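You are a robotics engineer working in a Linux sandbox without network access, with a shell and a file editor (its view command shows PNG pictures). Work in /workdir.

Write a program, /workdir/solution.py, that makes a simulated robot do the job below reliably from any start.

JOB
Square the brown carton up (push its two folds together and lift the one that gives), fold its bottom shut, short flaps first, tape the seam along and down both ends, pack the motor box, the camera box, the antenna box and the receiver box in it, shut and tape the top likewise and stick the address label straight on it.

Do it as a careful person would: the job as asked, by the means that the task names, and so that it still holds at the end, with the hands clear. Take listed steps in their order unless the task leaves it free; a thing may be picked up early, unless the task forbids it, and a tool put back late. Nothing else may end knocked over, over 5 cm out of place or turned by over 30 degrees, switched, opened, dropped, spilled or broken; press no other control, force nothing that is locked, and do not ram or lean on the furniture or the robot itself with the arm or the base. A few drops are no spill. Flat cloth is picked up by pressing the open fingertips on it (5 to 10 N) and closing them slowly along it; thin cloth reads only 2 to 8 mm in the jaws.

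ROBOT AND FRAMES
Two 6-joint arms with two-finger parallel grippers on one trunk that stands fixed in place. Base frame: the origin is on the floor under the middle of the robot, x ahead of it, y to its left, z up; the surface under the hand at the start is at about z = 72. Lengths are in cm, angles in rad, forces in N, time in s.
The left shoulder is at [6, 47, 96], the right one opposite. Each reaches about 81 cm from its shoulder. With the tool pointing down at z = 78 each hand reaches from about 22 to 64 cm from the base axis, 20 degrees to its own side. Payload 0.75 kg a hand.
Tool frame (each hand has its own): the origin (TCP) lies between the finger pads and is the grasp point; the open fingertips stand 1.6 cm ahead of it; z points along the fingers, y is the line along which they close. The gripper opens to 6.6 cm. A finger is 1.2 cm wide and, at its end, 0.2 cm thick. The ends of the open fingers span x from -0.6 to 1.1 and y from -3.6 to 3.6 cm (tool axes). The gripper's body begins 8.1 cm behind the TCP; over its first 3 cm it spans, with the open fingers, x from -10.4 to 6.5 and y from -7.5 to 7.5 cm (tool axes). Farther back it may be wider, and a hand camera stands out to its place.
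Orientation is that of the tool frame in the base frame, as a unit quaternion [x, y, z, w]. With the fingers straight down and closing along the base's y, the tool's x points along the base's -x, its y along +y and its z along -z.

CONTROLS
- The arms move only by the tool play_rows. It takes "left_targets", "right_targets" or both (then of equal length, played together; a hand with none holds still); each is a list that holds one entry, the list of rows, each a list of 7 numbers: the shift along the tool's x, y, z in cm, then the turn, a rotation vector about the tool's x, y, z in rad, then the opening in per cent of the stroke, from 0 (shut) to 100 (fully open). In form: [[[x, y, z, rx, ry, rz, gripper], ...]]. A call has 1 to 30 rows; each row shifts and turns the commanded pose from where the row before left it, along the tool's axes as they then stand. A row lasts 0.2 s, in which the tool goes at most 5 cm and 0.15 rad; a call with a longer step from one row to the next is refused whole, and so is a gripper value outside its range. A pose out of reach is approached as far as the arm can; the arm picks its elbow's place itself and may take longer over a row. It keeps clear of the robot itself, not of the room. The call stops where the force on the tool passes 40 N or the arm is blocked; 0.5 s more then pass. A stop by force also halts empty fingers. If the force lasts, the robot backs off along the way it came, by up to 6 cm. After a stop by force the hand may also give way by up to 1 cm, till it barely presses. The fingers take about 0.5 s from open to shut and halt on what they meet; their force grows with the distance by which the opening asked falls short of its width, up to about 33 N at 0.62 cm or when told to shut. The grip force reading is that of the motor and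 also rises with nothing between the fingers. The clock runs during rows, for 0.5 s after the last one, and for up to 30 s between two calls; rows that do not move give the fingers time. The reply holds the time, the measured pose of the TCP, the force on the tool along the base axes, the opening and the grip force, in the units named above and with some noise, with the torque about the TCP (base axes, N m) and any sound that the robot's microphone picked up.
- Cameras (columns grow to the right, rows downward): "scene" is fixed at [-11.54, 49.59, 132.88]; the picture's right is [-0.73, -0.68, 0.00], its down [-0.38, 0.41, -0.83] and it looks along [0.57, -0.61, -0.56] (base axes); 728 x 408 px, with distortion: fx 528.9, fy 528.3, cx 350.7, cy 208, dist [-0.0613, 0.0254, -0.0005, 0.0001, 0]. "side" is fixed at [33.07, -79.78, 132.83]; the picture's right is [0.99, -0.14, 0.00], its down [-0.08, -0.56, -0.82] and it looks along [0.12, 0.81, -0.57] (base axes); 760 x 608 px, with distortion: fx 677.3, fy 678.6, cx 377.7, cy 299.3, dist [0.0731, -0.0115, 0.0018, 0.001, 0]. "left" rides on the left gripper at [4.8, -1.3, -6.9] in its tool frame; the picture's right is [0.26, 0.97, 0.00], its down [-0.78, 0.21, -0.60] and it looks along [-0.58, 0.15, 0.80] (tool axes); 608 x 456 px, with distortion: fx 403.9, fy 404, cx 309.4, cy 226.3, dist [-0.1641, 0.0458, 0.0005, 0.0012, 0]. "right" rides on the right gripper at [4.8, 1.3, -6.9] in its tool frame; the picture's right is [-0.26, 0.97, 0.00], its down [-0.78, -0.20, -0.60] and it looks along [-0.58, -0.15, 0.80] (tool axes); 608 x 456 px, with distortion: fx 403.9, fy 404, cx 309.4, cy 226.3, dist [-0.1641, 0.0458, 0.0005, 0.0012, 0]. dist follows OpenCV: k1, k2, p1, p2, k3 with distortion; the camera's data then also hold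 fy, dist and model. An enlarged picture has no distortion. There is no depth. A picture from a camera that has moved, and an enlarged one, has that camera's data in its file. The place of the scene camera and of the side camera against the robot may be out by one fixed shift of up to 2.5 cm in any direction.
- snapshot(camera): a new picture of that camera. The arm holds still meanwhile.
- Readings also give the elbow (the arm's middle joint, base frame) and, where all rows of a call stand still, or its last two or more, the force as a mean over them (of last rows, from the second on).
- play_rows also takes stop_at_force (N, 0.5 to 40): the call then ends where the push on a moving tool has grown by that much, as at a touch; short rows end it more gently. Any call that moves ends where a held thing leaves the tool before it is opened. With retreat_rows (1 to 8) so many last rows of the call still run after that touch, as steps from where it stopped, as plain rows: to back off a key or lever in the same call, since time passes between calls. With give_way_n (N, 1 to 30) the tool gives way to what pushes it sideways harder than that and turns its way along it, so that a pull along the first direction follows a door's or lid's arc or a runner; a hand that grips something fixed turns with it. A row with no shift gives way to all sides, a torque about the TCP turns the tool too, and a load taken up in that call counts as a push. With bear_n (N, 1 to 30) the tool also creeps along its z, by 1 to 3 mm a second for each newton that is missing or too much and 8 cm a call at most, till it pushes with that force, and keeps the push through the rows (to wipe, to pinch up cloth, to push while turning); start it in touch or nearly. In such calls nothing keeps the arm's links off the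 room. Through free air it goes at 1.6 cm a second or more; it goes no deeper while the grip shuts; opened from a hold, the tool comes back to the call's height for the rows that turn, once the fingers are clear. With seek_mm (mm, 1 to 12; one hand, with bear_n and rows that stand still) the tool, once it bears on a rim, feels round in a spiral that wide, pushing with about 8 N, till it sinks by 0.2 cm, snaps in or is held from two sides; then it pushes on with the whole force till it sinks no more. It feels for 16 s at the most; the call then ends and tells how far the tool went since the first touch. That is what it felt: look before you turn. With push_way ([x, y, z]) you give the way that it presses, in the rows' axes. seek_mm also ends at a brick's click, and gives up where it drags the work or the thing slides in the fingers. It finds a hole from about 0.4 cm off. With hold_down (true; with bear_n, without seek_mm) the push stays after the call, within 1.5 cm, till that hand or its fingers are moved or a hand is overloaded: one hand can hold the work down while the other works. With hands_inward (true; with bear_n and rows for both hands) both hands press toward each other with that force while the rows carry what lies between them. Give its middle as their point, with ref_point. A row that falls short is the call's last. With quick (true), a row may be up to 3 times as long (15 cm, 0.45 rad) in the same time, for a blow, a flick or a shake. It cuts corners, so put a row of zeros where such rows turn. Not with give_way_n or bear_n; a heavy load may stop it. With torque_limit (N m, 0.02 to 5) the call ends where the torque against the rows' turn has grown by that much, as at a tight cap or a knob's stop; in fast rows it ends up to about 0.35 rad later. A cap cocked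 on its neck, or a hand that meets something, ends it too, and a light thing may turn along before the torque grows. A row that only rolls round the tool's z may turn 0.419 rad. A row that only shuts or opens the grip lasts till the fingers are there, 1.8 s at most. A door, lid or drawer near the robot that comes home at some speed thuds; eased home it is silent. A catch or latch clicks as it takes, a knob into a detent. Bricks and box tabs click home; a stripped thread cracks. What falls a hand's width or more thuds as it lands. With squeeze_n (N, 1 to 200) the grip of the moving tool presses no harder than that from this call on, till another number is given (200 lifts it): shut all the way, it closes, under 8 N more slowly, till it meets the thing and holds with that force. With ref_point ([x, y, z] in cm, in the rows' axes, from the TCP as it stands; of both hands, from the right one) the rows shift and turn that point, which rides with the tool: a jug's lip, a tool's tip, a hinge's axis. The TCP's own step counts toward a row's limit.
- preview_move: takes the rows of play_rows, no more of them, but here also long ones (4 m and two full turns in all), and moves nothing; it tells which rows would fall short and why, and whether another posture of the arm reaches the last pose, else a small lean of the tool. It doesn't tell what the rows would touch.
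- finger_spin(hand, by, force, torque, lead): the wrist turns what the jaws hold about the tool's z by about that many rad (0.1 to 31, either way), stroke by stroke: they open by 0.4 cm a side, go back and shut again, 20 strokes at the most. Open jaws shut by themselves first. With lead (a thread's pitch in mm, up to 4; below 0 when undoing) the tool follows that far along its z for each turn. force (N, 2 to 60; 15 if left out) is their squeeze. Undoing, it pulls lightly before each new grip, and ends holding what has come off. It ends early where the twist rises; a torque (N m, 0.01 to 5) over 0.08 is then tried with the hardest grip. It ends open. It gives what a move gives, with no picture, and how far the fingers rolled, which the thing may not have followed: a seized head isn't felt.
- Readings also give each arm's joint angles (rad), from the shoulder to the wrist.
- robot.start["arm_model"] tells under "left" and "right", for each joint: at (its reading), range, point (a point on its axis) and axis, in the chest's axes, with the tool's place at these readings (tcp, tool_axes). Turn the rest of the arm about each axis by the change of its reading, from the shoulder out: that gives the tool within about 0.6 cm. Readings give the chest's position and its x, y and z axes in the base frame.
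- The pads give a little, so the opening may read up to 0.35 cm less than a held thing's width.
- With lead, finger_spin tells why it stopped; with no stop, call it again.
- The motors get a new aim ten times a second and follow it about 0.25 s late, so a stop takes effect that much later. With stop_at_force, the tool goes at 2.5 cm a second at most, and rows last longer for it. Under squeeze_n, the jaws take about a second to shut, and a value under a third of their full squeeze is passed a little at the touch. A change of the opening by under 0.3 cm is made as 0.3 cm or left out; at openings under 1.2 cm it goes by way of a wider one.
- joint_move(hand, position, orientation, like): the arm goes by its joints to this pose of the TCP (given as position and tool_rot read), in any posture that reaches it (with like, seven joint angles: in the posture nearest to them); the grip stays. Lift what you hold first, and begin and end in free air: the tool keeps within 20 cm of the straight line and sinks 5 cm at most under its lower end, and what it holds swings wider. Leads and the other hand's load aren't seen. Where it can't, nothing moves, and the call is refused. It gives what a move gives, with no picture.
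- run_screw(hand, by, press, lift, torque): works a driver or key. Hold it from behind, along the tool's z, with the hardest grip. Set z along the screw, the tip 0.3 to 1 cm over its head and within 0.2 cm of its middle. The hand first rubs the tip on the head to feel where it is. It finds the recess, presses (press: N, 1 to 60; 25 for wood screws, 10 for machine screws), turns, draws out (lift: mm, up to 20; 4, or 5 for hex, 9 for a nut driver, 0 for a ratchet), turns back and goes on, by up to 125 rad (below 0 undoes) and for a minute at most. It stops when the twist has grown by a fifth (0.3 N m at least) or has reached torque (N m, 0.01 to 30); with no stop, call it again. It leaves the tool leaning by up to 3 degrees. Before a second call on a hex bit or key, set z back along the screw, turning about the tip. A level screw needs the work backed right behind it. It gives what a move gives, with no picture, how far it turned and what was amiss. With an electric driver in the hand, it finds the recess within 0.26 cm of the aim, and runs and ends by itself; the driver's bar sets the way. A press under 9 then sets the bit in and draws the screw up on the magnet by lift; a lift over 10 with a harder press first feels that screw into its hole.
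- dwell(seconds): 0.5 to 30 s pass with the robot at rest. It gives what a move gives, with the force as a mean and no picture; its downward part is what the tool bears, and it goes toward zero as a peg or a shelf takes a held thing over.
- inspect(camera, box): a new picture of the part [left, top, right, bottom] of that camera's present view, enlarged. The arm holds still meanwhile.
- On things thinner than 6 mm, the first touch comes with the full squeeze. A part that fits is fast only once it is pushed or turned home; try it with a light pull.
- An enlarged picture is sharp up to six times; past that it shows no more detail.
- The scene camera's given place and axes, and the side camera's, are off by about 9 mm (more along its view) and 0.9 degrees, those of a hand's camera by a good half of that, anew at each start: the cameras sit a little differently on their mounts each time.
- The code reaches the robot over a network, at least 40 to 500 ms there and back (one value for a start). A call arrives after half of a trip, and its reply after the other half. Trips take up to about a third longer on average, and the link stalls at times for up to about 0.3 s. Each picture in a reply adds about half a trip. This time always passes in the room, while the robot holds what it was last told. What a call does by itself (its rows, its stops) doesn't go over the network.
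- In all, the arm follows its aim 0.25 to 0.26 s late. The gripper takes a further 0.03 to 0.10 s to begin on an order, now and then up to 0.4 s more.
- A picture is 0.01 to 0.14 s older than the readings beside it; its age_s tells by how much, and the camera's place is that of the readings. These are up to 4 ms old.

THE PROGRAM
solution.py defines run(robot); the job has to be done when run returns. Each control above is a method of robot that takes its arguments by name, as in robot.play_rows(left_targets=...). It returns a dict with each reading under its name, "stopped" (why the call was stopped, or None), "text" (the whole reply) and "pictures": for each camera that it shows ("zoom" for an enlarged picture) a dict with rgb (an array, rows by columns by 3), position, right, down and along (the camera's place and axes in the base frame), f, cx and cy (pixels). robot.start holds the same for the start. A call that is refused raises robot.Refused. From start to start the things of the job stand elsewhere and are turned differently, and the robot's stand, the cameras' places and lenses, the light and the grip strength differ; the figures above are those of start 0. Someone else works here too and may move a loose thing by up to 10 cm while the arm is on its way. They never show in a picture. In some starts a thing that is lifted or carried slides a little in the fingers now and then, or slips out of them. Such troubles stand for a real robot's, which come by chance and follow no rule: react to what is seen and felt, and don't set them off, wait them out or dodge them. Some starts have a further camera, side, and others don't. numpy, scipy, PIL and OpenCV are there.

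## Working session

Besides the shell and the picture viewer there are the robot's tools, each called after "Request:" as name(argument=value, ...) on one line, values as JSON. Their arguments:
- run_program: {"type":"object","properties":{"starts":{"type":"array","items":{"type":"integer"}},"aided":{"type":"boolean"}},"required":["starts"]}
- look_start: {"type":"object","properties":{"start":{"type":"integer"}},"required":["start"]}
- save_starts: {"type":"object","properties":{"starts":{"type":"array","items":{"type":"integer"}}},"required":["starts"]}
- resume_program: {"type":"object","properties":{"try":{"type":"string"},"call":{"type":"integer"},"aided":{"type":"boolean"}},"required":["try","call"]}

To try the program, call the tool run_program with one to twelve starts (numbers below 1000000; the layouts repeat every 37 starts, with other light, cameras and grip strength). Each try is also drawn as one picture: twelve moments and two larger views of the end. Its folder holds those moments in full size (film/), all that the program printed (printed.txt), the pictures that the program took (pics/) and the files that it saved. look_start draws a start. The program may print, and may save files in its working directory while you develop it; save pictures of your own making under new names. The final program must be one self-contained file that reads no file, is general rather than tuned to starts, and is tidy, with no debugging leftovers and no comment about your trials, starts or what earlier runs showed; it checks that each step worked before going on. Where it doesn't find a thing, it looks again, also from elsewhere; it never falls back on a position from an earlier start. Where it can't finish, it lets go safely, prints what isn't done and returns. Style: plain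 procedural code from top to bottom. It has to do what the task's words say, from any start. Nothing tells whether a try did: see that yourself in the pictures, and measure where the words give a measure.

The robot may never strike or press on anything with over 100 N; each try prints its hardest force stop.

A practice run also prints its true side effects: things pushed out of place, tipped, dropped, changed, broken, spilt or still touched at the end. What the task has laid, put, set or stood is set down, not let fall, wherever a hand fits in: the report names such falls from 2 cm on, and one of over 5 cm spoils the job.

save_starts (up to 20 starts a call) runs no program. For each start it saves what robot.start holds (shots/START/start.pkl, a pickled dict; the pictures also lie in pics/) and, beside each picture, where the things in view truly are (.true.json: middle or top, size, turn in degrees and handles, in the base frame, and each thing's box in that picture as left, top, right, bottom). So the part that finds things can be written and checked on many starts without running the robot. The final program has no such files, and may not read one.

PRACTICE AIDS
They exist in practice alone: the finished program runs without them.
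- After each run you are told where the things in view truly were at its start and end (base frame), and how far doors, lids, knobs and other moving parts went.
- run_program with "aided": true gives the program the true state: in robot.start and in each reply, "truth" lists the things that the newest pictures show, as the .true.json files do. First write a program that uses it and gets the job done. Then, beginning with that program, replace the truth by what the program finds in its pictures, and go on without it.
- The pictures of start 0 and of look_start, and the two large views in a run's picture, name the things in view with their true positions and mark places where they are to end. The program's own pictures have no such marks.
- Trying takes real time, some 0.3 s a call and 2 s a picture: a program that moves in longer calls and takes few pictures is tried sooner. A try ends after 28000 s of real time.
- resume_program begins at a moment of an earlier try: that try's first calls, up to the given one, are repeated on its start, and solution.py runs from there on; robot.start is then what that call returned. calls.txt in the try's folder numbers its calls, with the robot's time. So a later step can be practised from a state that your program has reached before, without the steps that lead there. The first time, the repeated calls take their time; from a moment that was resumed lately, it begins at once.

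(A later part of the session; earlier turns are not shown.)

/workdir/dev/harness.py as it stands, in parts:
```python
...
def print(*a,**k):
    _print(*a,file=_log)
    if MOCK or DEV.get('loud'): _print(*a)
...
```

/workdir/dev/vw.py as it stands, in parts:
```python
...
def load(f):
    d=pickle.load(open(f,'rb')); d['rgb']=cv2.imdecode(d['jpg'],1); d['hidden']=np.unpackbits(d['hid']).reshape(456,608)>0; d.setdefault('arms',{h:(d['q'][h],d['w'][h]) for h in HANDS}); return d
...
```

```bash
cd /workdir && cat src/2_sight.py src/3_things.py src/4_find.py
```

```text
# ---------------------------------------------------------------- pictures

LENS = {hand: vec(4.76, 1.26 * SIDE[hand], -8.52) for hand in HANDS}
GAZE = {hand: unit(vec(-0.58, -0.15 * SIDE[hand], 0.8)) for hand in HANDS}


def picture(hand):
    """A picture of a hand's camera without distortion, with the readings that belong to it."""
    shot = LINK["robot"].snapshot(camera=hand)["pictures"][hand]
    lens = np.array([[shot["f"], 0, shot["cx"]], [0, shot.get("fy", shot["f"]), shot["cy"]], [0, 0, 1]])
    rgb = cv2.undistort(shot["rgb"], lens, np.asarray(shot.get("dist", np.zeros(5)), float))
    axes = Rotation.from_matrix(np.column_stack([shot["right"], shot["down"], shot["along"]])).as_matrix()
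    view = dict(hand=hand, rgb=rgb, lens=lens, read=(read_joints(hand), np.asarray(shot["position"], float), axes),
                arms={arm: (read_joints(arm), width(arm)) for arm in HANDS})
    place(view, ARM[hand]["offset"], ARM[hand]["mount"])
    hide_arms(view, 14 if "white" in ARM[hand] else 30)
    return view


def hide_arms(view, margin):
    parts = [body(hand, q + ARM[hand]["offset"], opening) for hand, (q, opening) in view["arms"].items()]
    own = HANDS.index(view["hand"])
    view["hidden"] = cover(view, parts[own][:2] + parts[own][7:], margin) | cover(view, parts[1 - own], margin // 2)


def place(view, offset, mount):
    """Work out where the camera truly was, given the joints' offsets and the error of its mount."""
    q, eye, axes = view["read"]
    read_tip, read_tool = forward(view["hand"], q)
    tip, tool = forward(view["hand"], q + offset)
    view["eye"] = tip + tool @ (read_tool.T @ (eye - read_tip) + mount[:3])
    view["axes"] = tool @ read_tool.T @ axes @ cv2.Rodrigues(mount[3:])[0]


def project(view, points):
    seen = (points - view["eye"]) @ view["axes"]
    return (seen / np.maximum(seen[..., 2:], 0.5)) @ view["lens"][:2].T


def rays(view, pixels):
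    return np.column_stack([pixels, np.ones(len(pixels))]) @ np.linalg.inv(view["lens"]).T @ view["axes"].T


def cover(view, shapes, margin=0, scale=1.0):
    """A mask of the pixels that convex sets of points cover."""
    mask = np.zeros([round(side * scale) for side in view["rgb"].shape[:2]], np.uint8)
    for points in shapes:
        points = points[(points - view["eye"]) @ view["axes"][:, 2] > 0.5]
        if len(points) > 2:
            pixels = np.clip((project(view, points) + 0.5) * scale - 0.5, -4000, 4000)
            cv2.fillConvexPoly(mask, cv2.convexHull(np.round(pixels * 8).astype(np.int32)), 1, shift=3)
    return cv2.dilate(mask, np.ones((2 * margin + 1,) * 2, np.uint8)) > 0 if margin else mask > 0


# ---------------------------------------------------------------- calibration

def landmarks(view):
    grey = cv2.resize(cv2.cvtColor(view["rgb"], cv2.COLOR_RGB2GRAY), None, fx=2, fy=2, interpolation=cv2.INTER_CUBIC)
    mask = cv2.resize((~view["hidden"]).astype(np.uint8), grey.shape[::-1], interpolation=cv2.INTER_NEAREST)
    marks, looks = cv2.SIFT_create(1500, contrastThreshold=0.02).detectAndCompute(grey, mask)
    if len(marks) < 2:
        return np.zeros((0, 3)), None
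    pixels = (np.array([mark.pt for mark in marks]) - 0.75) / 2
    return rays(view, pixels) @ view["axes"], looks


def crossing(eyes0, rays0, eyes1, rays1):
    """Where pairs of rays come nearest, and by what angle they miss each other."""
    rays0, rays1 = (r / np.linalg.norm(r, axis=1, keepdims=True) for r in (rays0, rays1))
    base, normal = eyes1 - eyes0, np.cross(rays0, rays1)
    square = (normal**2).sum(1) + 1e-9
    depth = (np.cross(base, rays1) * normal).sum(1) / square
    spread = np.sqrt((np.cross(base, rays0)**2).sum(1) + (np.cross(base, rays1)**2).sum(1))
    return eyes0 + rays0 * depth[:, None], (base * normal).sum(1) / spread


def pair_landmarks(views):
    """Rows of (first view, second view, ray in the first, ray in the second) for landmarks seen twice."""
    marks, pairs = [landmarks(view) for view in views], []
    for i, j in itertools.combinations(range(len(views)), 2):
        if marks[i][1] is None or marks[j][1] is None or norm(views[i]["eye"] - views[j]["eye"]) < 3:
            continue
        alike = np.array([(a.queryIdx, a.trainIdx) for a, b in cv2.BFMatcher().knnMatch(marks[i][1], marks[j][1], k=2)
                          if a.distance < 0.72 * b.distance], int).reshape(-1, 2)
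        first, second = marks[i][0][alike[:, 0]], marks[j][0][alike[:, 1]]
        points, miss = crossing(views[i]["eye"], first @ views[i]["axes"].T, views[j]["eye"], second @ views[j]["axes"].T)
        likely = (np.abs(miss) < 0.14) & (np.abs(points[:, 2] - TABLE - 10) < 35) & (points[:, 0] > 10)
        if likely.sum() >= 10:
            first, second = first[likely], second[likely]
            fits = cv2.findEssentialMat(first[:, :2], second[:, :2], np.eye(3), cv2.RANSAC, 0.999, 0.003)[1]
            if fits is not None and fits.sum() >= 10:
                kept = np.flatnonzero(fits)
                pairs += [(i, j, *first[k], *second[k]) for k in kept[::1 + len(kept) // 120]]
    return np.array(pairs).reshape(-1, 8)


def calibrate(views):
    """Find the joints' offsets and the cameras' mount errors that make all views agree.

    Returns the landmarks' places, or None where the pictures do not settle it.
    """
    pairs = pair_landmarks(views)
    if len(pairs) < 150:
        return None
    i, j = pairs[:, :2].astype(int).T
    usual = np.tile(np.r_[np.radians([0.7, 0.7, 0.9, 2.5, 2.5, 2.5]), [0.5] * 3, [0.009] * 3], 2)

    def cross(x):
        for view in views:
            errors = (x * usual).reshape(2, 2, 6)[HANDS.index(view["hand"])]
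            place(view, *errors)
        eyes, axes = (np.array([view[key] for view in views]) for key in ("eye", "axes"))
        return crossing(eyes[i], np.einsum("nij,nj->ni", axes[i], pairs[:, 2:5]), eyes[j], np.einsum("nij,nj->ni", axes[j], pairs[:, 5:]))

    x = np.zeros(24)
    for noise in (0.05, 0.02, 0.008, 0.004, 0.002, 0.0015):
        def misfit(x):
            miss = cross(x)[1] / noise
            return np.r_[np.sign(miss) * np.sqrt(np.log1p(miss**2)), x]
        x = least_squares(misfit, x, method="lm", max_nfev=150).x
    points, miss = cross(x)
    good = np.abs(miss) < 0.003
    if good.mean() < 0.6:
        return None
    for hand, (offset, mount) in zip(HANDS, (x * usual).reshape(2, 2, 6)):
        ARM[hand]["q"] = ARM[hand]["q"] + offset - ARM[hand]["offset"]
        ARM[hand].update(offset=offset, mount=mount)
    for view in views:
        hide_arms(view, 14)
    for hand in HANDS:
        shades = np.vstack([shade(view)[~view["hidden"][::2, ::2]] for view in views if view["hand"] == hand])
        ARM[hand]["white"] = np.median(shades[(shades[:, 2] > 70) & (np.hypot(*shades.T[:2]) < 0.25)], axis=0)
    return points[good]


# ---------------------------------------------------------------- matching shapes to colours

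# hue, its spread either way (degrees) and the least strength, in the plane of log(red/green) and log(blue/green)
COLOURS = dict(brown=(-55, 16, 0.23), orange=(-57, 22, 0.3), red=(-4, 20, 0.17), yellow=(-81, 14, 0.28),
               green=(-147, 26, 0.13), blue=(130, 30, 0.28))


def shade(view):
    """A half-size picture of log(red/green), log(blue/green) and brightness."""
    red, green, blue = cv2.split(cv2.resize(view["rgb"].astype(np.float32), None, fx=0.5, fy=0.5, interpolation=cv2.INTER_AREA) + 5)
    return np.dstack([np.log(red / green), np.log(blue / green), (red + green + blue) / 3])


def filled(likeness):
    """A colour's map with the print and glare filled in that lie between its patches."""
    _, patches, stats, _ = cv2.connectedComponentsWithStats((likeness > 0.2).astype(np.uint8))
    mask = (patches > 0) & (stats[patches, cv2.CC_STAT_AREA] >= 5)
    count, groups = cv2.connectedComponents(cv2.dilate(mask.astype(np.uint8), np.ones((21, 21), np.uint8)))
    inside = np.full(likeness.shape, -1, np.float32)
    for group in range(1, count):
        cv2.fillConvexPoly(inside, cv2.convexHull(np.argwhere(mask & (groups == group))[:, ::-1].astype(np.int32)), 0.6)
    return np.maximum(likeness, inside)


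def solid(likeness):
    """A colour's map with everything filled in that it encloses."""
    outlines, _ = cv2.findContours((likeness > 0).astype(np.uint8), cv2.RETR_EXTERNAL, cv2.CHAIN_APPROX_SIMPLE)
    inside = cv2.drawContours(np.zeros(likeness.shape, np.uint8), outlines, -1, 1, cv2.FILLED)
    return np.where(cv2.erode(inside, np.ones((3, 3), np.uint8)), 1, likeness)


def tint(view, colour):
    """From -1 to 1, how much each pixel of the half-size picture has a colour; 0 where an arm hides it."""
    if colour not in view:
        white = ARM[view["hand"]]["white"]
        a, b, light = np.moveaxis(shade(view) - white * (1, 1, 0), -1, 0)
        strength = np.hypot(a, b)
        if colour.endswith(" box"):
            likeness = filled(tint(view, colour[:-4]))
        elif colour == "carton":
            likeness = solid(tint(view, "brown"))
        elif colour in COLOURS:
            hue, spread, least = COLOURS[colour]
            off = np.abs(wrap(np.degrees(np.arctan2(b, a)) - hue))
            likeness = np.minimum.reduce([(spread - off) / 5, (strength / least - 1) * 3, (light - 16) / 5])
        elif colour == "white":
            likeness = np.minimum((light / white[2] - 0.85) * 5, (0.19 - strength) * 15)
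        else:
            likeness = np.minimum((0.68 - light / white[2]) * 8, (0.4 - strength) * 10)
        view[colour] = (np.clip(likeness, -1, 1) * ~view["hidden"][::2, ::2]).astype(np.float32)
    return view[colour]


def agreement(views, layers):
    """The sum of the tints under coloured shapes, listed from front to back, and the number of pixels that show."""
    total = count = 0
    for view in views:
        free = ~view["hidden"][::2, ::2]
        for colour, shapes in layers:
            mask = cover(view, shapes, scale=0.5) & free
            total, count, free = total + tint(view, colour)[mask].sum(), count + np.count_nonzero(mask), free & ~mask
    return total, count


def fit(views, model, guesses, steps, bonus=0.0):
    """The values for which a model's shapes best cover their colours, and their mean tint there.

    The bonus makes up for print and glare, which leave parts of a thing without its colour.
    """
    guesses, steps = np.atleast_2d(guesses).astype(float), np.diag(steps)
    views = [view for view in views if agreement([view], model(*guesses[0]))[1] > 40]

    def misfit(x):
        total, count = agreement(views, model(*x @ steps))
        return -total - bonus * count

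    def improve(x, size):
        simplex = x + np.vstack([0 * x, size * np.eye(len(x))])
        return minimize(misfit, x, method="Nelder-Mead", options=dict(initial_simplex=simplex, xatol=0.04, fatol=np.inf, maxfev=250)).x

    best = min((improve(x, 1) for x in guesses @ np.linalg.inv(steps)), key=misfit)
    best = improve(improve(best, -0.6), 0.25) @ steps
    total, count = agreement(views, model(*best))
    return best, total / (count + 100)


def in_view(views, parts):
    """Whether the pictures between them show most of the corners of some blocks."""
    points = np.vstack([corners(part) for part in parts])
    shown = np.zeros(len(points), bool)
    for view in views:
        columns, rows = np.clip(project(view, points) + 1, 0, np.add(view["hidden"].shape[::-1], 1)).astype(int).T
        shown |= ~np.pad(view["hidden"], 1, constant_values=True)[rows, columns]
    return shown.mean() >= 0.7


def spot(views, height, patches, middle, radius, yaws):
    """Search the plane at a height for a pattern of coloured rectangles (colour, x, y, length, width, weight).

    Returns x, y and yaw of the best place within a radius of the middle.
    """
    cell, rim = 0.5, int(max(np.hypot(abs(x) + length / 2, abs(y) + wide / 2) for _, x, y, length, wide, _ in patches) * 2) + 1
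    line = np.arange(-int(radius / cell) - rim, int(radius / cell) + rim + 1) * cell
    ground = np.stack(np.meshgrid(middle[0] + line, middle[1] + line, [height], indexing="ij"), -1)[:, :, 0]
    pixels = [((project(view, ground) - 0.5) / 2).astype(np.float32) for view in views]
    maps = {}
    for colour in {patch[0] for patch in patches}:
        layers = [cv2.remap(tint(view, colour), where, None, cv2.INTER_LINEAR) for view, where in zip(views, pixels)]
        maps[colour] = sum(layers) / (sum(np.abs(layer) for layer in layers) + 0.5)
    near = np.stack(np.meshgrid(*[np.arange(-rim, rim + 1) * cell] * 2, indexing="ij"), -1)
    outside = np.hypot(*np.meshgrid(line, line)) > radius
    found = []
    for yaw in yaws:
        local, score = near @ turn(Z, yaw)[:2, :2], 0
        for colour, x, y, length, wide, weight in patches:
            inside = (np.abs(local - (x, y)) < (length / 2, wide / 2)).all(-1).astype(np.float32)
            score = score + weight * cv2.filter2D(maps[colour], -1, inside / inside.sum())
        i, j = np.unravel_index(np.argmax(score - 99 * outside), outside.shape)
        found.append((score[i, j], *ground[i, j, :2], yaw))
    return np.array(max(found)[1:])


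# ---------------------------------------------------------------- the things

BOXES = {"motor box": ("blue box", (5.2, 5.2, 4.0)), "camera box": ("yellow box", (5.6, 4.4, 3.6)),
         "antenna box": ("green box", (9.2, 3.8, 2.8)), "receiver box": ("red box", (6.6, 4.4, 2.4))}
LENGTH, BREADTH, HEIGHT, CARD, TOP = 22.74, 15.66, 10.1, 0.36, 5.3
SHORT_FLAP, LONG_FLAP = 6.84, 7.6
FLAPS = ("near", "right", "far", "left")
UNFOLDED = dict.fromkeys((*FLAPS, "under"), 0)
LABEL_HEIGHT, GUN_HEIGHT = 79.5, 74.9
CIRCLE = np.array([heading(angle) for angle in range(0, 360, 20)])


def placed(x, y, z, yaw, parts):
    """Blocks given as (middle, size) in a thing's own axes, put in the base frame."""
    axes = turn(Z, yaw)
    return [block(vec(x, y, z) + axes @ middle, axes, size) for middle, size in parts]


def find_box(name, views, middle, radius):
    """Look for a box within a radius of a point on the surface that it stands on."""
    colour, size = BOXES[name]

    def parts(x, y, yaw):
        return placed(x, y, middle[2], yaw, [(Z * size[2] / 2, size)])

    guess = spot(views, middle[2] + size[2] - 0.5, [(colour, 0, 0, *size[:2], 1), (colour, 0, 0, size[0] + 5, size[1] + 5, -1)],
                 middle, radius, range(0, 180, 10))
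    guesses = [guess + (0, 0, more) for more in (0, 45, 90, 135)]
    found, quality = fit(views, lambda *x: [(colour, [corners(part) for part in parts(*x)])], guesses, (0.6, 0.6, 10), 0.3)
    if quality < 0.2 or not in_view(views, parts(*found)):
        return False
    WORLD[name], JOB[name] = parts(*found), (vec(*found[:2], middle[2]), found[2])
    return True


def flat_carton(x, y, yaw):
    return placed(x, y, TABLE, yaw, [((0, 0, 0.45), (36.3, HEIGHT, 0.9)), ((-3.7, 0, 0.2), (28.9, HEIGHT + 2 * SHORT_FLAP, 0.4)),
                                     ((-7.4, 0, 0.2), (21.5, HEIGHT + 2 * LONG_FLAP, 0.4)),
                                     ((7.4, 0, 1.1), (21.5, HEIGHT + 2 * LONG_FLAP, 0.4))])


def find_flat_carton(views, middle, radius):
    guess = spot(views, TABLE + 0.7, [("brown", 0, 0, 36, 25, 1), ("brown", 0, 0, 42, 31, -0.5)], middle, radius, range(-160, -19, 5))
    found, quality = fit(views, lambda *x: [("brown", [corners(part) for part in flat_carton(*x)])], guess, (1, 1, 3))
    if quality < 0.75 or not in_view(views, flat_carton(*found)):
        return False
    WORLD["carton"], JOB["flat carton"] = flat_carton(*found), (vec(*found[:2], TABLE), found[2])
    return True


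def carton_frame(carton):
    """The middle of the carton and its axes: along the seam, across it, and toward the flaps that are worked on."""
    u, place = heading(carton["yaw"]), vec(carton["x"], carton["y"], TABLE)
    if carton["lying"]:
        return place + BREADTH / 2 * (cos(carton["shear"]) * u + sin(carton["shear"]) * Z), np.column_stack([u, Z, np.cross(u, Z)])
    return place + Z * (HEIGHT / 2 + (0.2 if carton["under"] else LONG_FLAP)), turn(Z, carton["yaw"])


def carton_faces(carton):
    """The walls and flaps as quadrangles; a flap's angle is 0 in line with its wall and 90 when shut."""
    slant = heading(carton["shear"]) * BREADTH / 2
    folds = [X * LENGTH / 2 * a + slant * b for a, b in ((-1, -1), (1, -1), (1, 1), (-1, 1), (-1, -1))]
    faces = []
    for a, b, depth, flap in zip(folds, folds[1:], (LONG_FLAP, SHORT_FLAP) * 2, FLAPS):
        along = unit(b - a)
        inward = vec(-along[1], along[0], 0)
        faces.append([a - Z * HEIGHT / 2, b - Z * HEIGHT / 2, b + Z * HEIGHT / 2, a + Z * HEIGHT / 2])
        for way, angle in ((Z, carton[flap]), (-Z, carton["under"])):
            hinge = way * (HEIGHT / 2 + 0.4 * max(sin(angle), 0))
            rim = hinge + depth * (way * cos(angle) + inward * sin(angle))
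            faces.append([a + 0.5 * along + hinge, b - 0.5 * along + hinge, b - 0.5 * along + rim, a + 0.5 * along + rim])
    middle, axes = carton_frame(carton)
    return middle + np.array(faces) @ axes.T


def set_carton(**changes):
    """Note what is known of the carton, and keep the arms clear of it."""
    carton = JOB["carton"] = {**JOB.get("carton", {}), **changes}
    axes = turn(Z, carton["yaw"])
    local = carton_faces(carton).reshape(-1, 3) @ axes
    WORLD["carton"] = [block(axes @ (local.min(0) + local.max(0)) / 2, axes, np.ptp(local, axis=0))]


def find_carton(free, views, radius):
    """Fit the squared carton's place, and the angles named in `free`, to the pictures."""
    names = [name for name in ("x", "y", "yaw", *free) if name not in FLAPS]
    carton, steps = dict(JOB["carton"]), (1.5, 1.5, 5, 12)[:len(names)]

    def model(*values, **changes):
        faces = carton_faces({**carton, **dict(zip(names, values)), **changes})
        return [("carton", [*faces, faces[::3].reshape(-1, 3)])]

    guess = vec(*[carton[name] for name in names])
    around = [guess + np.pad((*heading(way)[:2] * radius * 0.6, yaw), (0, len(names) - 3)) for way in (0, 90, 180, 270) for yaw in (-30, 30)]
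    for guesses in (guess, around):
        found, quality = fit(views, model, guesses, steps)
        flaps = [flap for flap in FLAPS if flap in free]
        for flap in flaps * 2:
            expected = JOB["carton"][flap]
            carton[flap] = max(expected + np.arange(-180, 181, 6), key=lambda angle: -1e9 if not -95 < angle < 100 else
                               agreement(views, model(*found, **{flap: angle}))[0] - 2 * abs(angle - expected))
            found, quality = fit(views, model, found, np.divide(steps, 2)) if flap == flaps[-1] else (found, quality)
        if quality > 0.85:
            set_carton(**{**carton, **dict(zip(names, found))})
            return in_view(views, WORLD["carton"])
    return False


def find_label(views, middle, radius):
    """Look for the label on its feeder; its yaw points toward the feeder."""
    def parts(x, y, yaw):
        return placed(x, y, LABEL_HEIGHT, yaw, [((0, 0, 0), (9, 6, 0.05)), ((4.15, 0, -3.75), (10.9, 11.7, 7.5))])

    patches = [("white", 1.5, 0, 6, 6, 1.5), ("dark", 7.2, 0, 5, 11.5, 1), ("dark", 2, 4.5, 6, 2.6, 0.5), ("dark", 2, -4.5, 6, 2.6, 0.5)]
    guess = spot(views, LABEL_HEIGHT, patches, middle, radius, range(-50, 51, 5))
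    found, quality = fit(views, lambda *x: [(colour, [corners(part)]) for colour, part in zip(("white", "dark"), parts(*x))],
                         guess, (0.6, 0.6, 4))
    if quality < 0.45 or not in_view(views, parts(*found)[:1]):
        return False
    WORLD["label"], WORLD["feeder"] = parts(*found)[:1], placed(*found[:2], LABEL_HEIGHT, found[2], [((3.8, 0, -3.75), (12, 11.8, 7.5))])
    JOB["label"] = vec(*found[:2], LABEL_HEIGHT), found[2]
    return True


def gun_layers(origin, axes):
    """The tape gun's coloured parts, seen from the side of its red hub; its x runs from the handle to the roller."""
    def drum(radius, low, high):
        return origin + np.vstack([vec(3.85, 1, z) + radius * CIRCLE for z in (low, high)]) @ axes.T

    handle = corners(block(origin + axes @ vec(-8.55, -1.6, 0), axes, (12.6, 2.1, 3.4)))
    return [("red", [drum(3.55, 2.4, 2.5), handle]), ("orange", [drum(5.4, -2.4, 2.4)])]


def gun_parts(origin, axes):
    parts = [((-8.5, -1.6, 0), (12.8, 2.2, 3.6)), ((3.85, 1, 0), (10.7, 6, 5.8)), ((3.85, 1, 0), (6, 10.7, 5.8)), ((11.4, -3.2, 0), (8.6, 6.1, 5.8))]
    return [block(origin + axes @ middle, axes, size) for middle, size in parts]


def find_gun(views, middle, radius):
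    patches = [("red", 3.85, 1, 5, 5, 1), ("red", -8.5, -1.6, 12, 2, 1), ("orange", 3.85, 1, 11, 11, 1.5), ("red", -8.5, -1.6, 14, 7, -1)]
    guess = spot(views, TABLE + 5, patches, middle, radius, range(-60, 61, 5))
    (x, y, yaw), quality = fit(views, lambda x, y, yaw: gun_layers(vec(x, y, GUN_HEIGHT), turn(Z, yaw)), guess, (0.6, 0.6, 3), 0.2)
    parts = gun_parts(vec(x, y, GUN_HEIGHT), turn(Z, yaw))
    if quality < (0.4 if radius > 5 else 0.1) or not in_view(views, parts[:2]):
        return False
    WORLD["gun"], JOB["gun"] = parts, (vec(x, y, GUN_HEIGHT), yaw)
    return True


def find_leaflet(points):
    """The tall leaflet at the back, as a block behind the leaning plane that holds the most landmarks."""
    points = np.array([point for point in points if point[0] > 55 and abs(point[1] + 15) < 45 and gap(point[None]) > 1.8]).reshape(-1, 3)
    planes = []
    for yaw in range(-40, 41, 2):
        depths = points @ turn(Z, yaw) @ turn(Y, 20) @ X
        planes += [(np.sum(np.abs(depths - depth) < 0.6), yaw, depth) for depth in depths[::10]]
    count, yaw, depth = max(planes, default=(0, 0, 0))
    if count < 40:
        return block((80, -15, TABLE), np.eye(3), (36, 70, 56))
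    axes = turn(Z, yaw) @ turn(Y, 20)
    local = points @ axes
    left = np.percentile(local[np.abs(local[:, 0] - depth) < 0.6, 1], 95) + 3
    foot = (TABLE - depth * axes[2, 0]) / axes[2, 2]
    return block(axes @ vec(depth + 10, left - 23, foot + 13), axes, (20, 46, 32))


# ---------------------------------------------------------------- looking

SIGHT = {hand: frame(vec(-0.43, -0.12 * SIDE[hand], 0.9), Y) for hand in HANDS}
SURVEY = {
    "left": [(0.78, 0.15, 1.3, 0.42, 1.1, 1.03), (0.77, 0.53, 0.82, 0.11, 1.68, 0.44), (0.65, 0.6, 1.08, 0.06, 1.23, -0.9),
             (0.86, 0.19, 1.18, -0.58, 1.79, -1.64), (0.99, 0.34, 1.65, -1.13, 1.08, -0.97), (0.91, 0.19, 1.77, -0.53, 0.74, -0.89),
             (-0.03, 0.02, 1.83, 0.98, 1.67, 0.28), (-0.45, 0.14, 2.23, 1.61, 1.62, 0.32)],
    "right": [(0.82, 0.2, 1.48, -0.1, 1.56, 1.27), (0.21, 0.03, 1.75, 0.89, 1.37, 1.0), (-0.14, 0.06, 1.6, 1.15, 1.26, 1.27),
              (-0.36, 0.51, 1.62, 1.42, 1.83, 0.97), (-0.44, 0.07, 1.52, 0.26, 2.0, -0.37), (0.16, 0.02, 2.07, 0.86, 1.04, -0.89),
              (0.74, 0.12, 1.47, -0.1, 1.21, -0.61), (0.64, 0.59, 0.84, 0.22, 1.54, -0.29)]}


def viewpoint(hand, point, far, around, used, line):
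    """The nearest free posture from which a hand's camera sees a point, not close to the places used before.

    Where a line is given, the camera looks along it from its own end if it can.
    """
    options = []
    for slope, azimuth, roll in itertools.product((48, 60, 72), range(0, 360, 30), range(0, 360, 30)):
        eye = point + far * (cos(slope) * heading(azimuth) + sin(slope) * Z)
        tool = frame(point - eye, heading(roll + 15)) @ SIGHT[hand].T
        q = inverse(hand, eye - tool @ LENS[hand], tool)
        if q is not None and ease(hand, q) > 0.2 and abs(q[3]) < 2 and all(norm(eye - other) > far / 2 for other in used):
            askew = 0.01 * abs(slope - 60) if line is None else 0.05 * slope + 0.04 * abs(wrap(azimuth - bearing(SIDE[hand] * line)))
            options.append((effort(q, ARM[hand]["q"]) + askew, eye, q))
    other_arm = cKDTree(np.vstack(body(OTHER[hand], around, OPEN)))
    for _, eye, q in sorted(options, key=lambda option: option[0]):
        sight = np.linspace(point, eye, 12)
        if (room(hand, q, OPEN) > 3 and other_arm.query(np.vstack(body(hand, q, OPEN) + [sight[4:]]))[0].min() > 5.5
                and gap(sight[2:], ("carton", "gun")) > 1):
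            return q, eye
    return None, None


def locate(name, find, hands, point, far, line=None):
    """Look at a point with some hands' cameras till `find` makes out the thing, each time from elsewhere and farther off."""
    used, views = [], []
    for more in (0, 6, 14, 20):
        postures = {hand: ARM[hand]["q"] if hand in hands or busy(hand) else REST for hand in HANDS}
        ready = []
        for hand in hands:
            q, eye = viewpoint(hand, point, far + more, postures[OTHER[hand]], used, line)
            if q is not None:
                postures[hand], ready, used = q, ready + [hand], used + [eye]
        travel({hand: (q, OPEN) for hand, q in postures.items() if not busy(hand)})
        views = [view for view in views if view["hand"] not in ready] + [picture(hand) for hand in ready]
        if views and find(views, 12 + more):
            return views
    raise Trouble(f"the {name} is not to be seen")


def look_round():
    """Calibrate the arms from pictures all round the table and find the things in them."""
    WORLD["unseen"] = [block((50, 0, TABLE), np.eye(3), (80, 200, 22)), block((80, 0, TABLE), np.eye(3), (36, 200, 56))]
    views = []
    for order in (1, -1):
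        for postures in list(zip(*SURVEY.values()))[::order]:
            travel({hand: (np.array(q) - (0, 0.1 * (order < 0), 0, 0, 0, 0), OPEN) for hand, q in zip(HANDS, postures)})
            views += [picture(hand) for hand in HANDS]
        points = calibrate(views)
        if points is not None:
            break
    else:
        raise Trouble("the pictures do not show enough to calibrate the arms")
    searches = {"label": (find_label, "left", vec(55, 16, LABEL_HEIGHT), 22), "gun": (find_gun, "right", vec(50, -55, TABLE), 22),
                "flat carton": (find_flat_carton, "right", vec(44, -22, TABLE), 22)}
    searches.update({name: (partial(find_box, name), "left", vec(43, 12, TABLE), 32) for name in BOXES})
    for name, (find, hand, middle, radius) in searches.items():
        if not find(views, middle, radius):
            locate(name, lambda views, _: find(views, middle, radius), [hand], middle, 42)
    del WORLD["unseen"]
    WORLD["leaflet"] = [find_leaflet(points)]
```

```bash
cd /workdir && cat dev/harness.py; cat dev/r; cat dev/mk; ls runs | tail -8; cat runs/100_start0/log.txt | tail -40; ls runs/100_start0 runs/100_start0/pics | head -60
```

```text
# ================= development harness
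import pickle, time, traceback
np.set_printoptions(precision=2,suppress=True,linewidth=200)
DEV=dict(T={},n=0,views=[],fresh={},t0=time.time())
def _note(r):
    DEV['fresh']={t['name']:t for t in r.get('truth') or []}
    for n,t in DEV['fresh'].items(): DEV['T'][n]=dict(t,at=r.get('time_s',LINK.get('reply',{}).get('time_s',0)))
class Spy:
    def __init__(s,robot): s.robot=robot; s.start=robot.start; s.Refused=robot.Refused; _note(robot.start)
    def __getattr__(s,name):
        f=getattr(s.robot,name)
        def g(**k):
            DEV['n']+=1; r=f(**k); _note(r)
            for l in r.get('text','').split('\n'):
                if l.startswith('heard'): print('     ',r.get('time_s'),l[:90])
            if r.get('stopped'): print('     ',r['time_s'],'STOP',r['stopped'])
            return r
        return g
_picture=picture
def picture(hand):
    v=_picture(hand)
    d={k:x for k,x in v.items() if k in('hand','lens','read','eye','axes','arms')}
    d.update(jpg=cv2.imencode('.png',v['rgb'])[1],hid=np.packbits(v['hidden']),truth=dict(DEV['T']),fresh=list(DEV['fresh']),t=LINK['reply']['time_s'],n=DEV['n'],
             q={h:read_joints(h) for h in HANDS},w={h:width(h) for h in HANDS},ARM={h:dict(ARM[h]) for h in HANDS},WORLD=dict(WORLD),tag=DEV.get('tag'),job={k:x for k,x in JOB.items()})
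    pickle.dump(d,open('view_%04d.pkl'%DEV['n'],'wb'))
    return v
def checkpoint(name):
    pickle.dump(dict(ARM=ARM,WORLD=WORLD,JOB=JOB,reply={k:v for k,v in LINK['reply'].items() if k!='pictures'},n=DEV['n'],T=DEV['T']),open(f'ck_{name}.pkl','wb'))
    print(f'CHECKPOINT {name} call {DEV["n"]} t={LINK["reply"]["time_s"]} real={time.time()-DEV["t0"]:.0f}')
def restore(robot,path):
    c=pickle.load(open('/workdir/runs/'+path,'rb')); WORLD.clear(); ARM.update(c['ARM']); WORLD.update(c['WORLD']); JOB.update(c['JOB']); DEV.update(n=c['n'],T=c['T'])
    LINK.update(robot=Spy(robot),reply=c['reply'],heard=[]); k=JOB.get('carton',{})
    for h in HANDS: ARM[h].setdefault('holds',None)
    d=max(norm(np.subtract(robot.start[h+'_position'],c['reply'][h+'_position'])) for h in HANDS)
    if d>1: raise SystemExit('REPLAY DIVERGED %.1f'%d)
    if 'short' in k: k.update(left=k['short'],right=k.pop('short'),near=k['long'],far=k.pop('long'))
def show(tag,*hs):
    r=LINK['reply']
    for h in hs or HANDS:
        p=pose(h)[0]; print(f"   {tag} t={r['time_s']} {h[0]} p={p.round(1)} p-aim={p-aim(h)[0]} lag={(lag(h)*1000).round().astype(int)} F={np.round(r[h+'_contact_force'])} w={width(h)}")
def spy(cam='scene'):
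    LINK['robot'].snapshot(camera=cam)
def angles():
    T=DEV['T']; ab={'left':'L','right':'R','front':'F','back':'B','bottom':'b','top':'t','wall':'W','flap':''}; now=LINK['reply']['time_s']
    c=T.get('brown carton',{})
    print('   carton',c.get('centre'),c.get('yaw'),c.get('tilt'),' '.join(''.join(ab[w] for w in n.split()[2:])+('=%g' if t['at']>=now-0.5 else '~%g')%t['now'] for n,t in sorted(T.items()) if 'now' in t and n.startswith('brown') and ('top' if JOB['carton']['under'] else 'bottom') in n))
def now(): return LINK['reply']['time_s']
def _watch(fn,key,truth,period,off=lambda t:0,dyaw=0):
    f=globals()[fn]
    def g(*a):
        t0=time.process_time(); ok=f(*a); k=key or a[0]; t=DEV['T'].get(truth or k)
        if not ok: print('    ',now(),fn,k,'NOT FOUND q=%.2f'%DEV.get('q',9))
        elif t: print('    ',now(),k,'err',(JOB[k][0]-t['centre']-off(t))[:2].round(1),'yaw %.1f'%wrap(JOB[k][1]-t['yaw']-dyaw,90 if k=='motor box' else period),'q=%.2f'%DEV.get('q',9),'cpu %.1f'%(time.process_time()-t0),'' if (truth or k) in DEV['fresh'] else '(old)')
        return ok
    globals()[fn]=g
_fit=fit
def fit(*a,**k):
    r=_fit(*a,**k); DEV['q']=r[1]; return r
_watch('find_box',None,None,180); _watch('find_flat_carton','flat carton','brown carton',360,lambda t:7.6*heading(t['yaw']))
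_watch('find_label','label','address label',360,dyaw=90); _watch('find_gun','gun','red tape gun',360)
_fc=find_carton
def find_carton(*a):
    t0=time.process_time(); ok=_fc(*a); c=JOB['carton']; t=DEV['T'].get('brown carton'); m,ax=carton_frame(c); e=''
    if t and 'brown carton' in DEV['fresh']:
        fronts=[m+sg*(BREADTH/2-0.18)*(ax@heading(c['shear'])) for sg in(1,-1)]; e=min((f-t['centre'] for f in fronts),key=norm).round(1); e=f"err {e} yaw {wrap(c['yaw']-t['yaw'],180):.1f}"
    print('    ',now(),'carton','' if ok else 'NOT FOUND',' '.join('%s %.1f'%(k,c[k]) for k in('x','y','yaw')),*('%s%.0f'%(k[0].upper(),c[k]) for k in a[0]),e,'q=%.2f cpu %.1f'%(DEV['q'],time.process_time()-t0)); return ok
MOCK=__import__('os').getcwd()=='/tmp/mock'
_print=print; _log=open('log.txt','w',buffering=1); DEV.update(depth=0,seen={},skip=None,troubles=[],stop=None,ck=None)
def print(*a,**k):
    _print(*a,file=_log)
    if MOCK or DEV.get('loud'): _print(*a)
_run,_attempt,_connect=run,attempt,connect
class Enough(Exception): pass
def attempt(step,*a):
    if DEV['depth'] or step is let_go: return _attempt(_noting(step),*a) if step is not let_go else _attempt(step,*a)
    n=step.__name__; DEV['seen'][n]=DEV['seen'].get(n,0)+1; tag=n+str(DEV['seen'][n])
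    if DEV['skip']:
        if DEV['skip']!=tag and not (n=='park_box' and DEV['skip'].startswith(n)): return
        DEV['skip']=None; restore(LINK['robot'].robot,DEV['ck'])
    elif DEV['stop']==tag: raise Enough()
    else: checkpoint(tag)
    DEV['depth']+=1; DEV['step']=tag
    try: return _attempt(_noting(step),*a)
    finally:
        DEV['depth']-=1
        if 'carton' in JOB and not MOCK: angles()
def _noting(step):
    def f(*a):
        try: return step(*a)
        except (Trouble,LINK['robot'].Refused) as e:
            tb=traceback.extract_tb(e.__traceback__); DEV['troubles'].append('%s@%d %s: %s'%(DEV['step'],DEV['n'],'>'.join(x.name for x in tb[2:5]),str(e)[:60]))
            print('TROUBLE',now(),'call',DEV['n'],' > '.join('%s:%d'%(x.name,x.lineno) for x in tb[1:]),e)
            if not MOCK: spy(); show('at')
            raise
    f.__name__=step.__name__; return f
def connect(robot):
    if DEV['ck']: restore(robot,DEV['ck'])
    else: _connect(Spy(robot))
def whole(robot,ck=None,stop=None):
    DEV.update(ck=ck,skip=ck and ck.split('ck_')[1][:-4],stop=stop); _run(robot); checkpoint('end')
def run(robot):
    try: main(robot)
    except Enough: checkpoint(DEV['stop'])
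    except Exception:
        e=traceback.format_exc(); print(e); _print(e[-500:])
    _print('END',DEV.get('step'),'t',LINK['reply']['time_s'],'calls',DEV['n'],'real %.0f'%(time.time()-DEV['t0']),*['\n '+t for t in DEV['troubles'][:6]])
if __import__('os').getcwd()=='/tmp/mock':
    def locate(name,find,hands,point,far,line=None):
        postures={hand: ARM[hand]["q"] if hand in hands or busy(hand) else REST for hand in HANDS}
        for hand in hands:
            q,eye=viewpoint(hand,point,far,postures[OTHER[hand]],[],line)
            if q is None: print('MOCK: no viewpoint',name,hand)
            else: postures[hand]=q
        travel({hand: (q, OPEN) for hand, q in postures.items() if not busy(hand)})
        if name=='carton' and JOB.get('carton',{}).get('shear',0)>80: set_carton(shear=90)
        return []
    def settle(*a,**k): pass
    def learn(hand): pass
    def spy(cam=0): pass
    def angles(): pass
    def check_hold(*a): pass
def true_carton():
    t=DEV['T']['brown carton']; c=JOB['carton']; m,ax=carton_frame(c); yaw=c['yaw']+wrap(t['yaw']-c['yaw'],180); u=heading(yaw); v=np.cross(Z,u)
    return min((np.array(t['centre'])+sg*7.65*v for sg in(1,-1)),key=lambda p:norm(p-m)),u,v
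def see(tag):
    spy(); t=DEV['T']['red tape gun']; c=np.array(t['centre']); d=c-t['handles'][0]; M,u,v=true_carton(); tip,tool=pose('right')
    if 'hung' in JOB and ARM['right']['load'] is not None:
        w=-tool[:,0]; w=unit(w*(1,1,0)); e=np.cross(w,Z); lean=np.degrees(np.arctan2(-d@e,-d[2]))-10.6; P=c+turn(w,lean)@(-14.4*Z+5.05*e)+w*(d@w)*14.4/9.4
        r=P-M-5.5*Z; print('  %s t=%s roller uvz'%(tag,now()),vec(r@u,r@v,r[2]).round(1),'lean %.0f'%lean,'in tool',((P-tip)@tool).round(1),'model',ARM['right']['point'].round(1),'swivel %.1f'%np.degrees(np.arcsin(d@w/9.4)),'F',np.round(LINK['reply']['right_contact_force']),'w',width('right'),'M',M.round(1),'%.0f'%bearing(u),'' if 'red tape gun' in DEV['fresh'] else 'OLD')
    else: print('  ',tag,'gun',t['centre'],t['yaw'],t.get('tilt'))
def tapes():
    for n,t in DEV['T'].items():
        if 'tape' in n and n!='red tape gun': print('   TAPE',{k:x for k,x in t.items() if k!='box'})
if __import__('os').getcwd()=='/tmp/mock':
    def find_gun(*a): return True
    def find_box(*a): return True
    def find_label(*a): return True
    def picture(h): return None
    def measure_gun(): note_gun(-9,0)
    def check_gun(): pass
    def see(t): pass
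    def pose(hand): return aim(hand)
def log():
    if __import__('os').getcwd()=='/tmp/mock': return
    spy(); M,u,v=true_carton(); print('   M',M,'yaw %.0f'%bearing(u),'tilt',DEV['T']['brown carton']['tilt'],*[f"{h[0]} uvz={((pose(h)[0]-M)@np.column_stack([u,v,Z])).round(1)} err={(pose(h)[0]-aim(h)[0]).round(1)}" for h in HANDS])
def gunlog(tag):
    if __import__('os').getcwd()=='/tmp/mock': return
    spy(); t=DEV['T']['red tape gun']; tip,tool=pose('right'); print('  ',tag,'handle in tool',((np.array(t['handles'][0])-tip)@tool).round(1),'centre',((np.array(t['centre'])-tip)@tool).round(1),'c',t['centre'],'yaw',t['yaw'],'tilt',t.get('tilt'),'w',width('right'),'err',(tip-aim('right')[0]).round(1),'F',np.round(LINK['reply']['right_contact_force']),'' if 'red tape gun' in DEV['fresh'] else 'OLD')
def boxes():
    if __import__('os').getcwd()=='/tmp/mock': return
    M,u,v=true_carton()
    for n in BOXES:
        t=DEV['T'][n]; print('   ',n,((np.array(t['centre'])-M)@np.column_stack([u,v,Z])+(0,0,M[2]-BOXES[n][1][2]/2)).round(1),'yaw %.0f'%wrap(t['yaw']-bearing(u),180),'tilt',t.get('tilt'),'' if n in DEV['fresh'] else 'OLD',end=';')
    print()
def lab(tag):
    if __import__('os').getcwd()=='/tmp/mock': return
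    spy(); t=DEV['T']['address label']; M,u,v=true_carton(); ax=np.column_stack([u,v,Z])
    print('   label',tag,((np.array(t['centre'])-M)@ax).round(1),'askew %.0f'%wrap(t['yaw']+90-bearing(u),180),'tilt',t.get('tilt'),t.get('foot_top_z'),'left tip',((pose('left')[0]-M)@ax).round(1),'M',M.round(1),'' if 'address label' in DEV['fresh'] else 'OLD')
if __import__('os').getcwd()=='/tmp/mock':
    def locate_laid_label(slope): return carton_frame(JOB['carton'])[0]+TOP*Z,0
    def agreement(*a): return 1,1
def twlog(tag,plan):
    if __import__('os').getcwd()=='/tmp/mock': return
    spy(); t=DEV['T']['brown carton']; u=heading(t['yaw']); d=lambda f:f('left')[0]-f('right')[0]; m=lambda f:(f('left')[0]+f('right')[0])/2
    print('   tw',tag,'plan %.1f'%plan,'true-plan %.1f'%wrap(t['yaw']-plan,180),'hands-aim %.1f'%wrap(bearing(d(pose))-bearing(d(aim))),'span %.1f'%(norm(d(pose))-norm(d(aim))),'mid err',(m(pose)-m(aim)).round(1),'mid',m(pose).round(1),'true',(t['centre']+7.65*np.cross(u,Z)).round(1))
#!/bin/bash
# r [ck [stop]] : build the whole-job dev version
cd /workdir; python3 - "$@" > dev/m0.py <<'P'
import sys,os
a=sys.argv[1:]+['','']
print("def main(robot):\n    DEV['loud']=%r; whole(robot,%r,%r)"%(bool(os.environ.get('LOUD')),a[0] if a[0] not in('','-') else None,a[1] or None))
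P
dev/mk dev/m0.py
#!/bin/bash
cd /workdir; (for f in $(ls src/[0-9]*.py | LC_ALL=C sort); do cat $f; done; if [ -n "$1" ]; then cat dev/harness.py "$@"; fi) > solution.py; python3 -c "import ast;ast.parse(open('solution.py').read())"; date +%H:%M:%S
093_start0
094_start0
095_start0
096_start0
097_start0
098_start0
099_start0
100_start0
   label pressed [-0.6  0.3  6.2] askew -3 tilt 11 [82.4, 84.5] left tip [-4.2 -0.   6.6] M [39.5 -9.6 77.2] 
   label out [-0.6  0.2  6. ] askew -3 tilt 13 [82.4, 84.0] left tip [-4.1 -0.1  6.6] M [40.2 -6.5 77.2] 
   label up [-3.3  0.3 10.4] askew -6 tilt 61 [83.6, 91.6] left tip [-5.  -0.1 13.7] M [40.5 -2.3 77.2] 
   carton [48.1, -3.5, 77.2] -99.0 90 Bt=90.3 Ft=90.5 Lt=95.8 Rt=91.6
CHECKPOINT smooth_label1 call 687 t=1140.8 real=56
   laid [ 39.69 -16.21  -4.7 ] 0.9432687419734589
   label end [-43.8  -9.4  25.7] askew 10 tilt 95 [98.0, 107.8] left tip [-40.4 -10.7  29. ] M [40.6 -2.3 77.2] 
   laid [ 37.25 -21.03  -5.13] 0.9623717903110312
   askew 87.98342684180987
TROUBLE 1177.2 call 704 smooth_label:1924 the label is askew
   at t=1177.2 l p=[ 36.4  39.3 106.2] p-aim=[-0.1   0.1   0.07] lag=[ 11   8  -6 -13   4  13] F=[2. 0. 1.] w=6.55
   at t=1177.2 r p=[ 43.7 -18.4 100.2] p-aim=[-0.08  0.09  0.24] lag=[  0   4  -2 -10  -1  12] F=[ 2.  0. -5.] w=6.61
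smooth label: the label is askew
   laid [ 37.6  -20.85  -3.5 ] 0.9659245794142214
   label end [-43.8  -9.4  25.7] askew 9 tilt 93 [98.1, 107.8] left tip [-40.5 -10.5  29.1] M [40.6 -2.3 77.2] 
   laid [ 37.38 -21.25  -0.71] 0.96979431444378
   askew 92.40296554556384
TROUBLE 1219.3 call 728 smooth_label:1924 the label is askew
   at t=1219.3 l p=[ 36.6  39.4 106.3] p-aim=[0.04 0.18 0.09] lag=[ 13   6  -4 -11   7  17] F=[ 2. -0.  0.] w=6.55
   at t=1219.3 r p=[ 43.7 -18.4 100.1] p-aim=[-0.13  0.11  0.17] lag=[  1   2  -2 -14  -5  19] F=[ 1.  1. -7.] w=6.61
smooth label: the label is askew
   laid [ 37.61 -21.07  -3.59] 0.9623382039152818
   label end [-43.9  -9.4  25.7] askew 10 tilt 93 [98.1, 107.8] left tip [-40.6 -10.5  29.1] M [40.6 -2.3 77.2] 
   laid [ 37.7  -20.92   9.96] 0.9684107541819432
   askew 103.07670369155774
TROUBLE 1260.1 call 750 smooth_label:1924 the label is askew
   at t=1260.1 l p=[ 36.6  39.5 106.3] p-aim=[0.08 0.28 0.11] lag=[13  9 -7 -6 12  8] F=[2. 1. 1.] w=6.55
   at t=1260.1 r p=[ 43.7 -18.4 100.3] p-aim=[-0.07  0.09  0.29] lag=[ 0  4  0 -9 -3  9] F=[-0.  1. -6.] w=6.61
smooth label: the label is askew
   laid [ 37.63 -20.6   -4.29] 0.964166936367819
   label end [-43.7  -9.5  25.7] askew 9 tilt 92 [98.1, 107.7] left tip [-40.5 -10.6  29. ] M [40.6 -2.3 77.2] 
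   laid [ 37.21 -21.54  -1.86] 0.9633675608915441
   askew 91.2573732373396
TROUBLE 1299.4 call 771 smooth_label:1924 the label is askew
   at t=1299.4 l p=[ 36.5  39.4 106.2] p-aim=[-0.05  0.19  0.03] lag=[  8  11 -11  -4  12   6] F=[ 3. -0.  1.] w=6.55
   at t=1299.4 r p=[ 43.8 -18.5 100.2] p-aim=[-0.04 -0.04  0.22] lag=[  5   4  -4 -16  -3  21] F=[ 2.  1. -7.] w=6.61
smooth label: the label is askew
   carton [48.2, -3.5, 77.2] -99.0 90 Bt=90.3 Ft=90.4 Lt=95.8 Rt=91.6
Stopped, because the label is askew. Not done: sticking the label on.
CHECKPOINT end call 775 t=1304.9 real=179
runs/100_start0:
calls.txt
ck_end.pkl
ck_smooth_label1.pkl
film
film.png
log.txt
pics
printed.txt
solution.py
view_0655.pkl
view_0656.pkl
view_0658.pkl
view_0674.pkl
view_0689.pkl
view_0704.pkl
view_0710.pkl
view_0728.pkl
view_0734.pkl
view_0750.pkl
view_0756.pkl
view_0771.pkl

runs/100_start0/pics:
740_left.json
740_left.png
741_right.json
741_right.png
743_left.json
743_left.png
752_scene.json
752_scene.png
757_scene.json
757_scene.png
759_right.json
759_right.png
767_scene.json
767_scene.png
770_scene.json
770_scene.png
772_scene.json
772_scene.png
774_right.json
774_right.png
787_scene.json
787_scene.png
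789_right.json
789_right.png
790_scene.json
790_scene.png
795_right.json
795_right.png
811_scene.json
811_scene.png
813_right.json
813_right.png
814_scene.json
814_scene.png
819_right.json
819_right.png
```

```bash
cd /workdir && head -20 runs/100_start0/log.txt; grep -l "label" dev/m*.py | head; cat runs/048_start0/printed.txt | tail -40; cat runs/049_start0/printed.txt | tail -40
```

```text
     1083.3 carton  x 39.3 y -9.3 yaw -93.1 err [-0.2  0.1  0. ] yaw -1.1 q=0.87 cpu 0.2
     1087.0 label err [-0.4  0.7] yaw 2.2 q=0.93 cpu 0.1 
   pinch (2.01, 13, 25, -20, -1)
   label taken [-21.7  12.2  10.7] askew -64 tilt 21 [86.4, 89.4] left tip [-20.8   9.2  11.8] M [39.5 -9.6 77.2] 
   label down [-0.7  0.2  6.2] askew -3 tilt 11 [82.4, 84.5] left tip [-4.2 -0.1  6.7] M [39.5 -9.6 77.2] 
   laid [ 39.58  -8.07 -94.43] 0.8954502552060678
   askew -1.3142623311326673
   label pressed [-0.6  0.3  6.2] askew -3 tilt 11 [82.4, 84.5] left tip [-4.2 -0.   6.6] M [39.5 -9.6 77.2] 
   label out [-0.6  0.2  6. ] askew -3 tilt 13 [82.4, 84.0] left tip [-4.1 -0.1  6.6] M [40.2 -6.5 77.2] 
   label up [-3.3  0.3 10.4] askew -6 tilt 61 [83.6, 91.6] left tip [-5.  -0.1 13.7] M [40.5 -2.3 77.2] 
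   carton [48.1, -3.5, 77.2] -99.0 90 Bt=90.3 Ft=90.5 Lt=95.8 Rt=91.6
CHECKPOINT smooth_label1 call 687 t=1140.8 real=56
   laid [ 39.69 -16.21  -4.7 ] 0.9432687419734589
   label end [-43.8  -9.4  25.7] askew 10 tilt 95 [98.0, 107.8] left tip [-40.4 -10.7  29. ] M [40.6 -2.3 77.2] 
   laid [ 37.25 -21.03  -5.13] 0.9623717903110312
   askew 87.98342684180987
TROUBLE 1177.2 call 704 smooth_label:1924 the label is askew
   at t=1177.2 l p=[ 36.4  39.3 106.2] p-aim=[-0.1   0.1   0.07] lag=[ 11   8  -6 -13   4  13] F=[2. 0. 1.] w=6.55
   at t=1177.2 r p=[ 43.7 -18.4 100.2] p-aim=[-0.08  0.09  0.24] lag=[  0   4  -2 -10  -1  12] F=[ 2.  0. -5.] w=6.61
smooth label: the label is askew
dev/m0.py
dev/m6.py
dev/m8.pycat: runs/048_start0/printed.txt: No such file or directory
cat: runs/049_start0/printed.txt: No such file or directory
```

```bash
cd /workdir && cat dev/sc.py; cat dev/sv.py; python3 - <<'E'
import json,glob
for f in sorted(glob.glob('shots/0/pics/*scene.true.json')):
    for t in json.load(open(f)):
        print(t)
E
```

```text
#!/usr/bin/env python3
"sc.py RUN [first [count]] : the run's spy pictures, cropped"
import sys,glob,cv2,numpy as np,os
fs=sorted(glob.glob(glob.glob('/workdir/runs/'+sys.argv[1]+'*')[0]+'/pics/*_s*.png'),key=lambda f:int(os.path.basename(f).split('_')[0])); a=[int(x) for x in sys.argv[2:]]+[0,6][len(sys.argv)-2:]
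ims=[]
for f in fs[a[0]:][:a[1]]:
    im=cv2.imread(f); im=im[20:380,170:590] if 'scene' in f else cv2.resize(im[60:600,60:690],(420,360)); im=(255*(im/255.)**0.75).astype('u1'); cv2.putText(im,os.path.basename(f)[:-4],(4,14),0,0.5,(0,255,255),1); ims.append(im)
n=min(len(ims),3 if len(ims)!=4 else 2); ims+=[ims[0]*0]*(-len(ims)%n)
cv2.imwrite('/workdir/v/a.jpg',np.vstack([np.hstack(ims[i:i+n]) for i in range(0,len(ims),n)]),[cv2.IMWRITE_JPEG_QUALITY,88])
#!/usr/bin/env python3
"sv.py RUN [first [count [step]]] : recorded views with the WORLD of the following view drawn in"
from vw import *
run=glob.glob('/workdir/runs/'+sys.argv[1]+'*')[0]; fs=sorted(glob.glob(run+'/view_*.pkl')); a=[int(x) for x in sys.argv[2:]]+[None]*3
V=[load(f) for f in fs]; idx=list(range(len(V))); idx=idx[a[0]:] if a[0] is None or a[0]<=0 else [i for i in idx if V[i]['n']>=a[0]]; idx=idx[::a[2]][:a[1] or 12]; ims=[]
for i in idx:
    v=V[i]; im=v['rgb'].copy(); im[v['hidden']]=im[v['hidden']]*0.6+np.array([0,0,50]); W=next((w for w in V[i+1:] if w['t']>v['t']),v)['WORLD']
    if not os.environ.get('RAW'):
      for n,ps in W.items():
        if n not in('table','deck','unseen'):
            for p in ps: outline(im,v,corners(p))
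    else: im=v['rgb'].copy()
    cv2.putText(im,'%d %s t%s'%(v['n'],v['hand'][0],v['t']),(4,22),0,0.8,(255,255,0),2); ims.append(im)
sheet(ims,min(len(ims),4 if len(ims)>6 else 3 if len(ims)>4 or len(ims)==3 else 2),400 if len(ims)>6 else 500)
time_s
things
```

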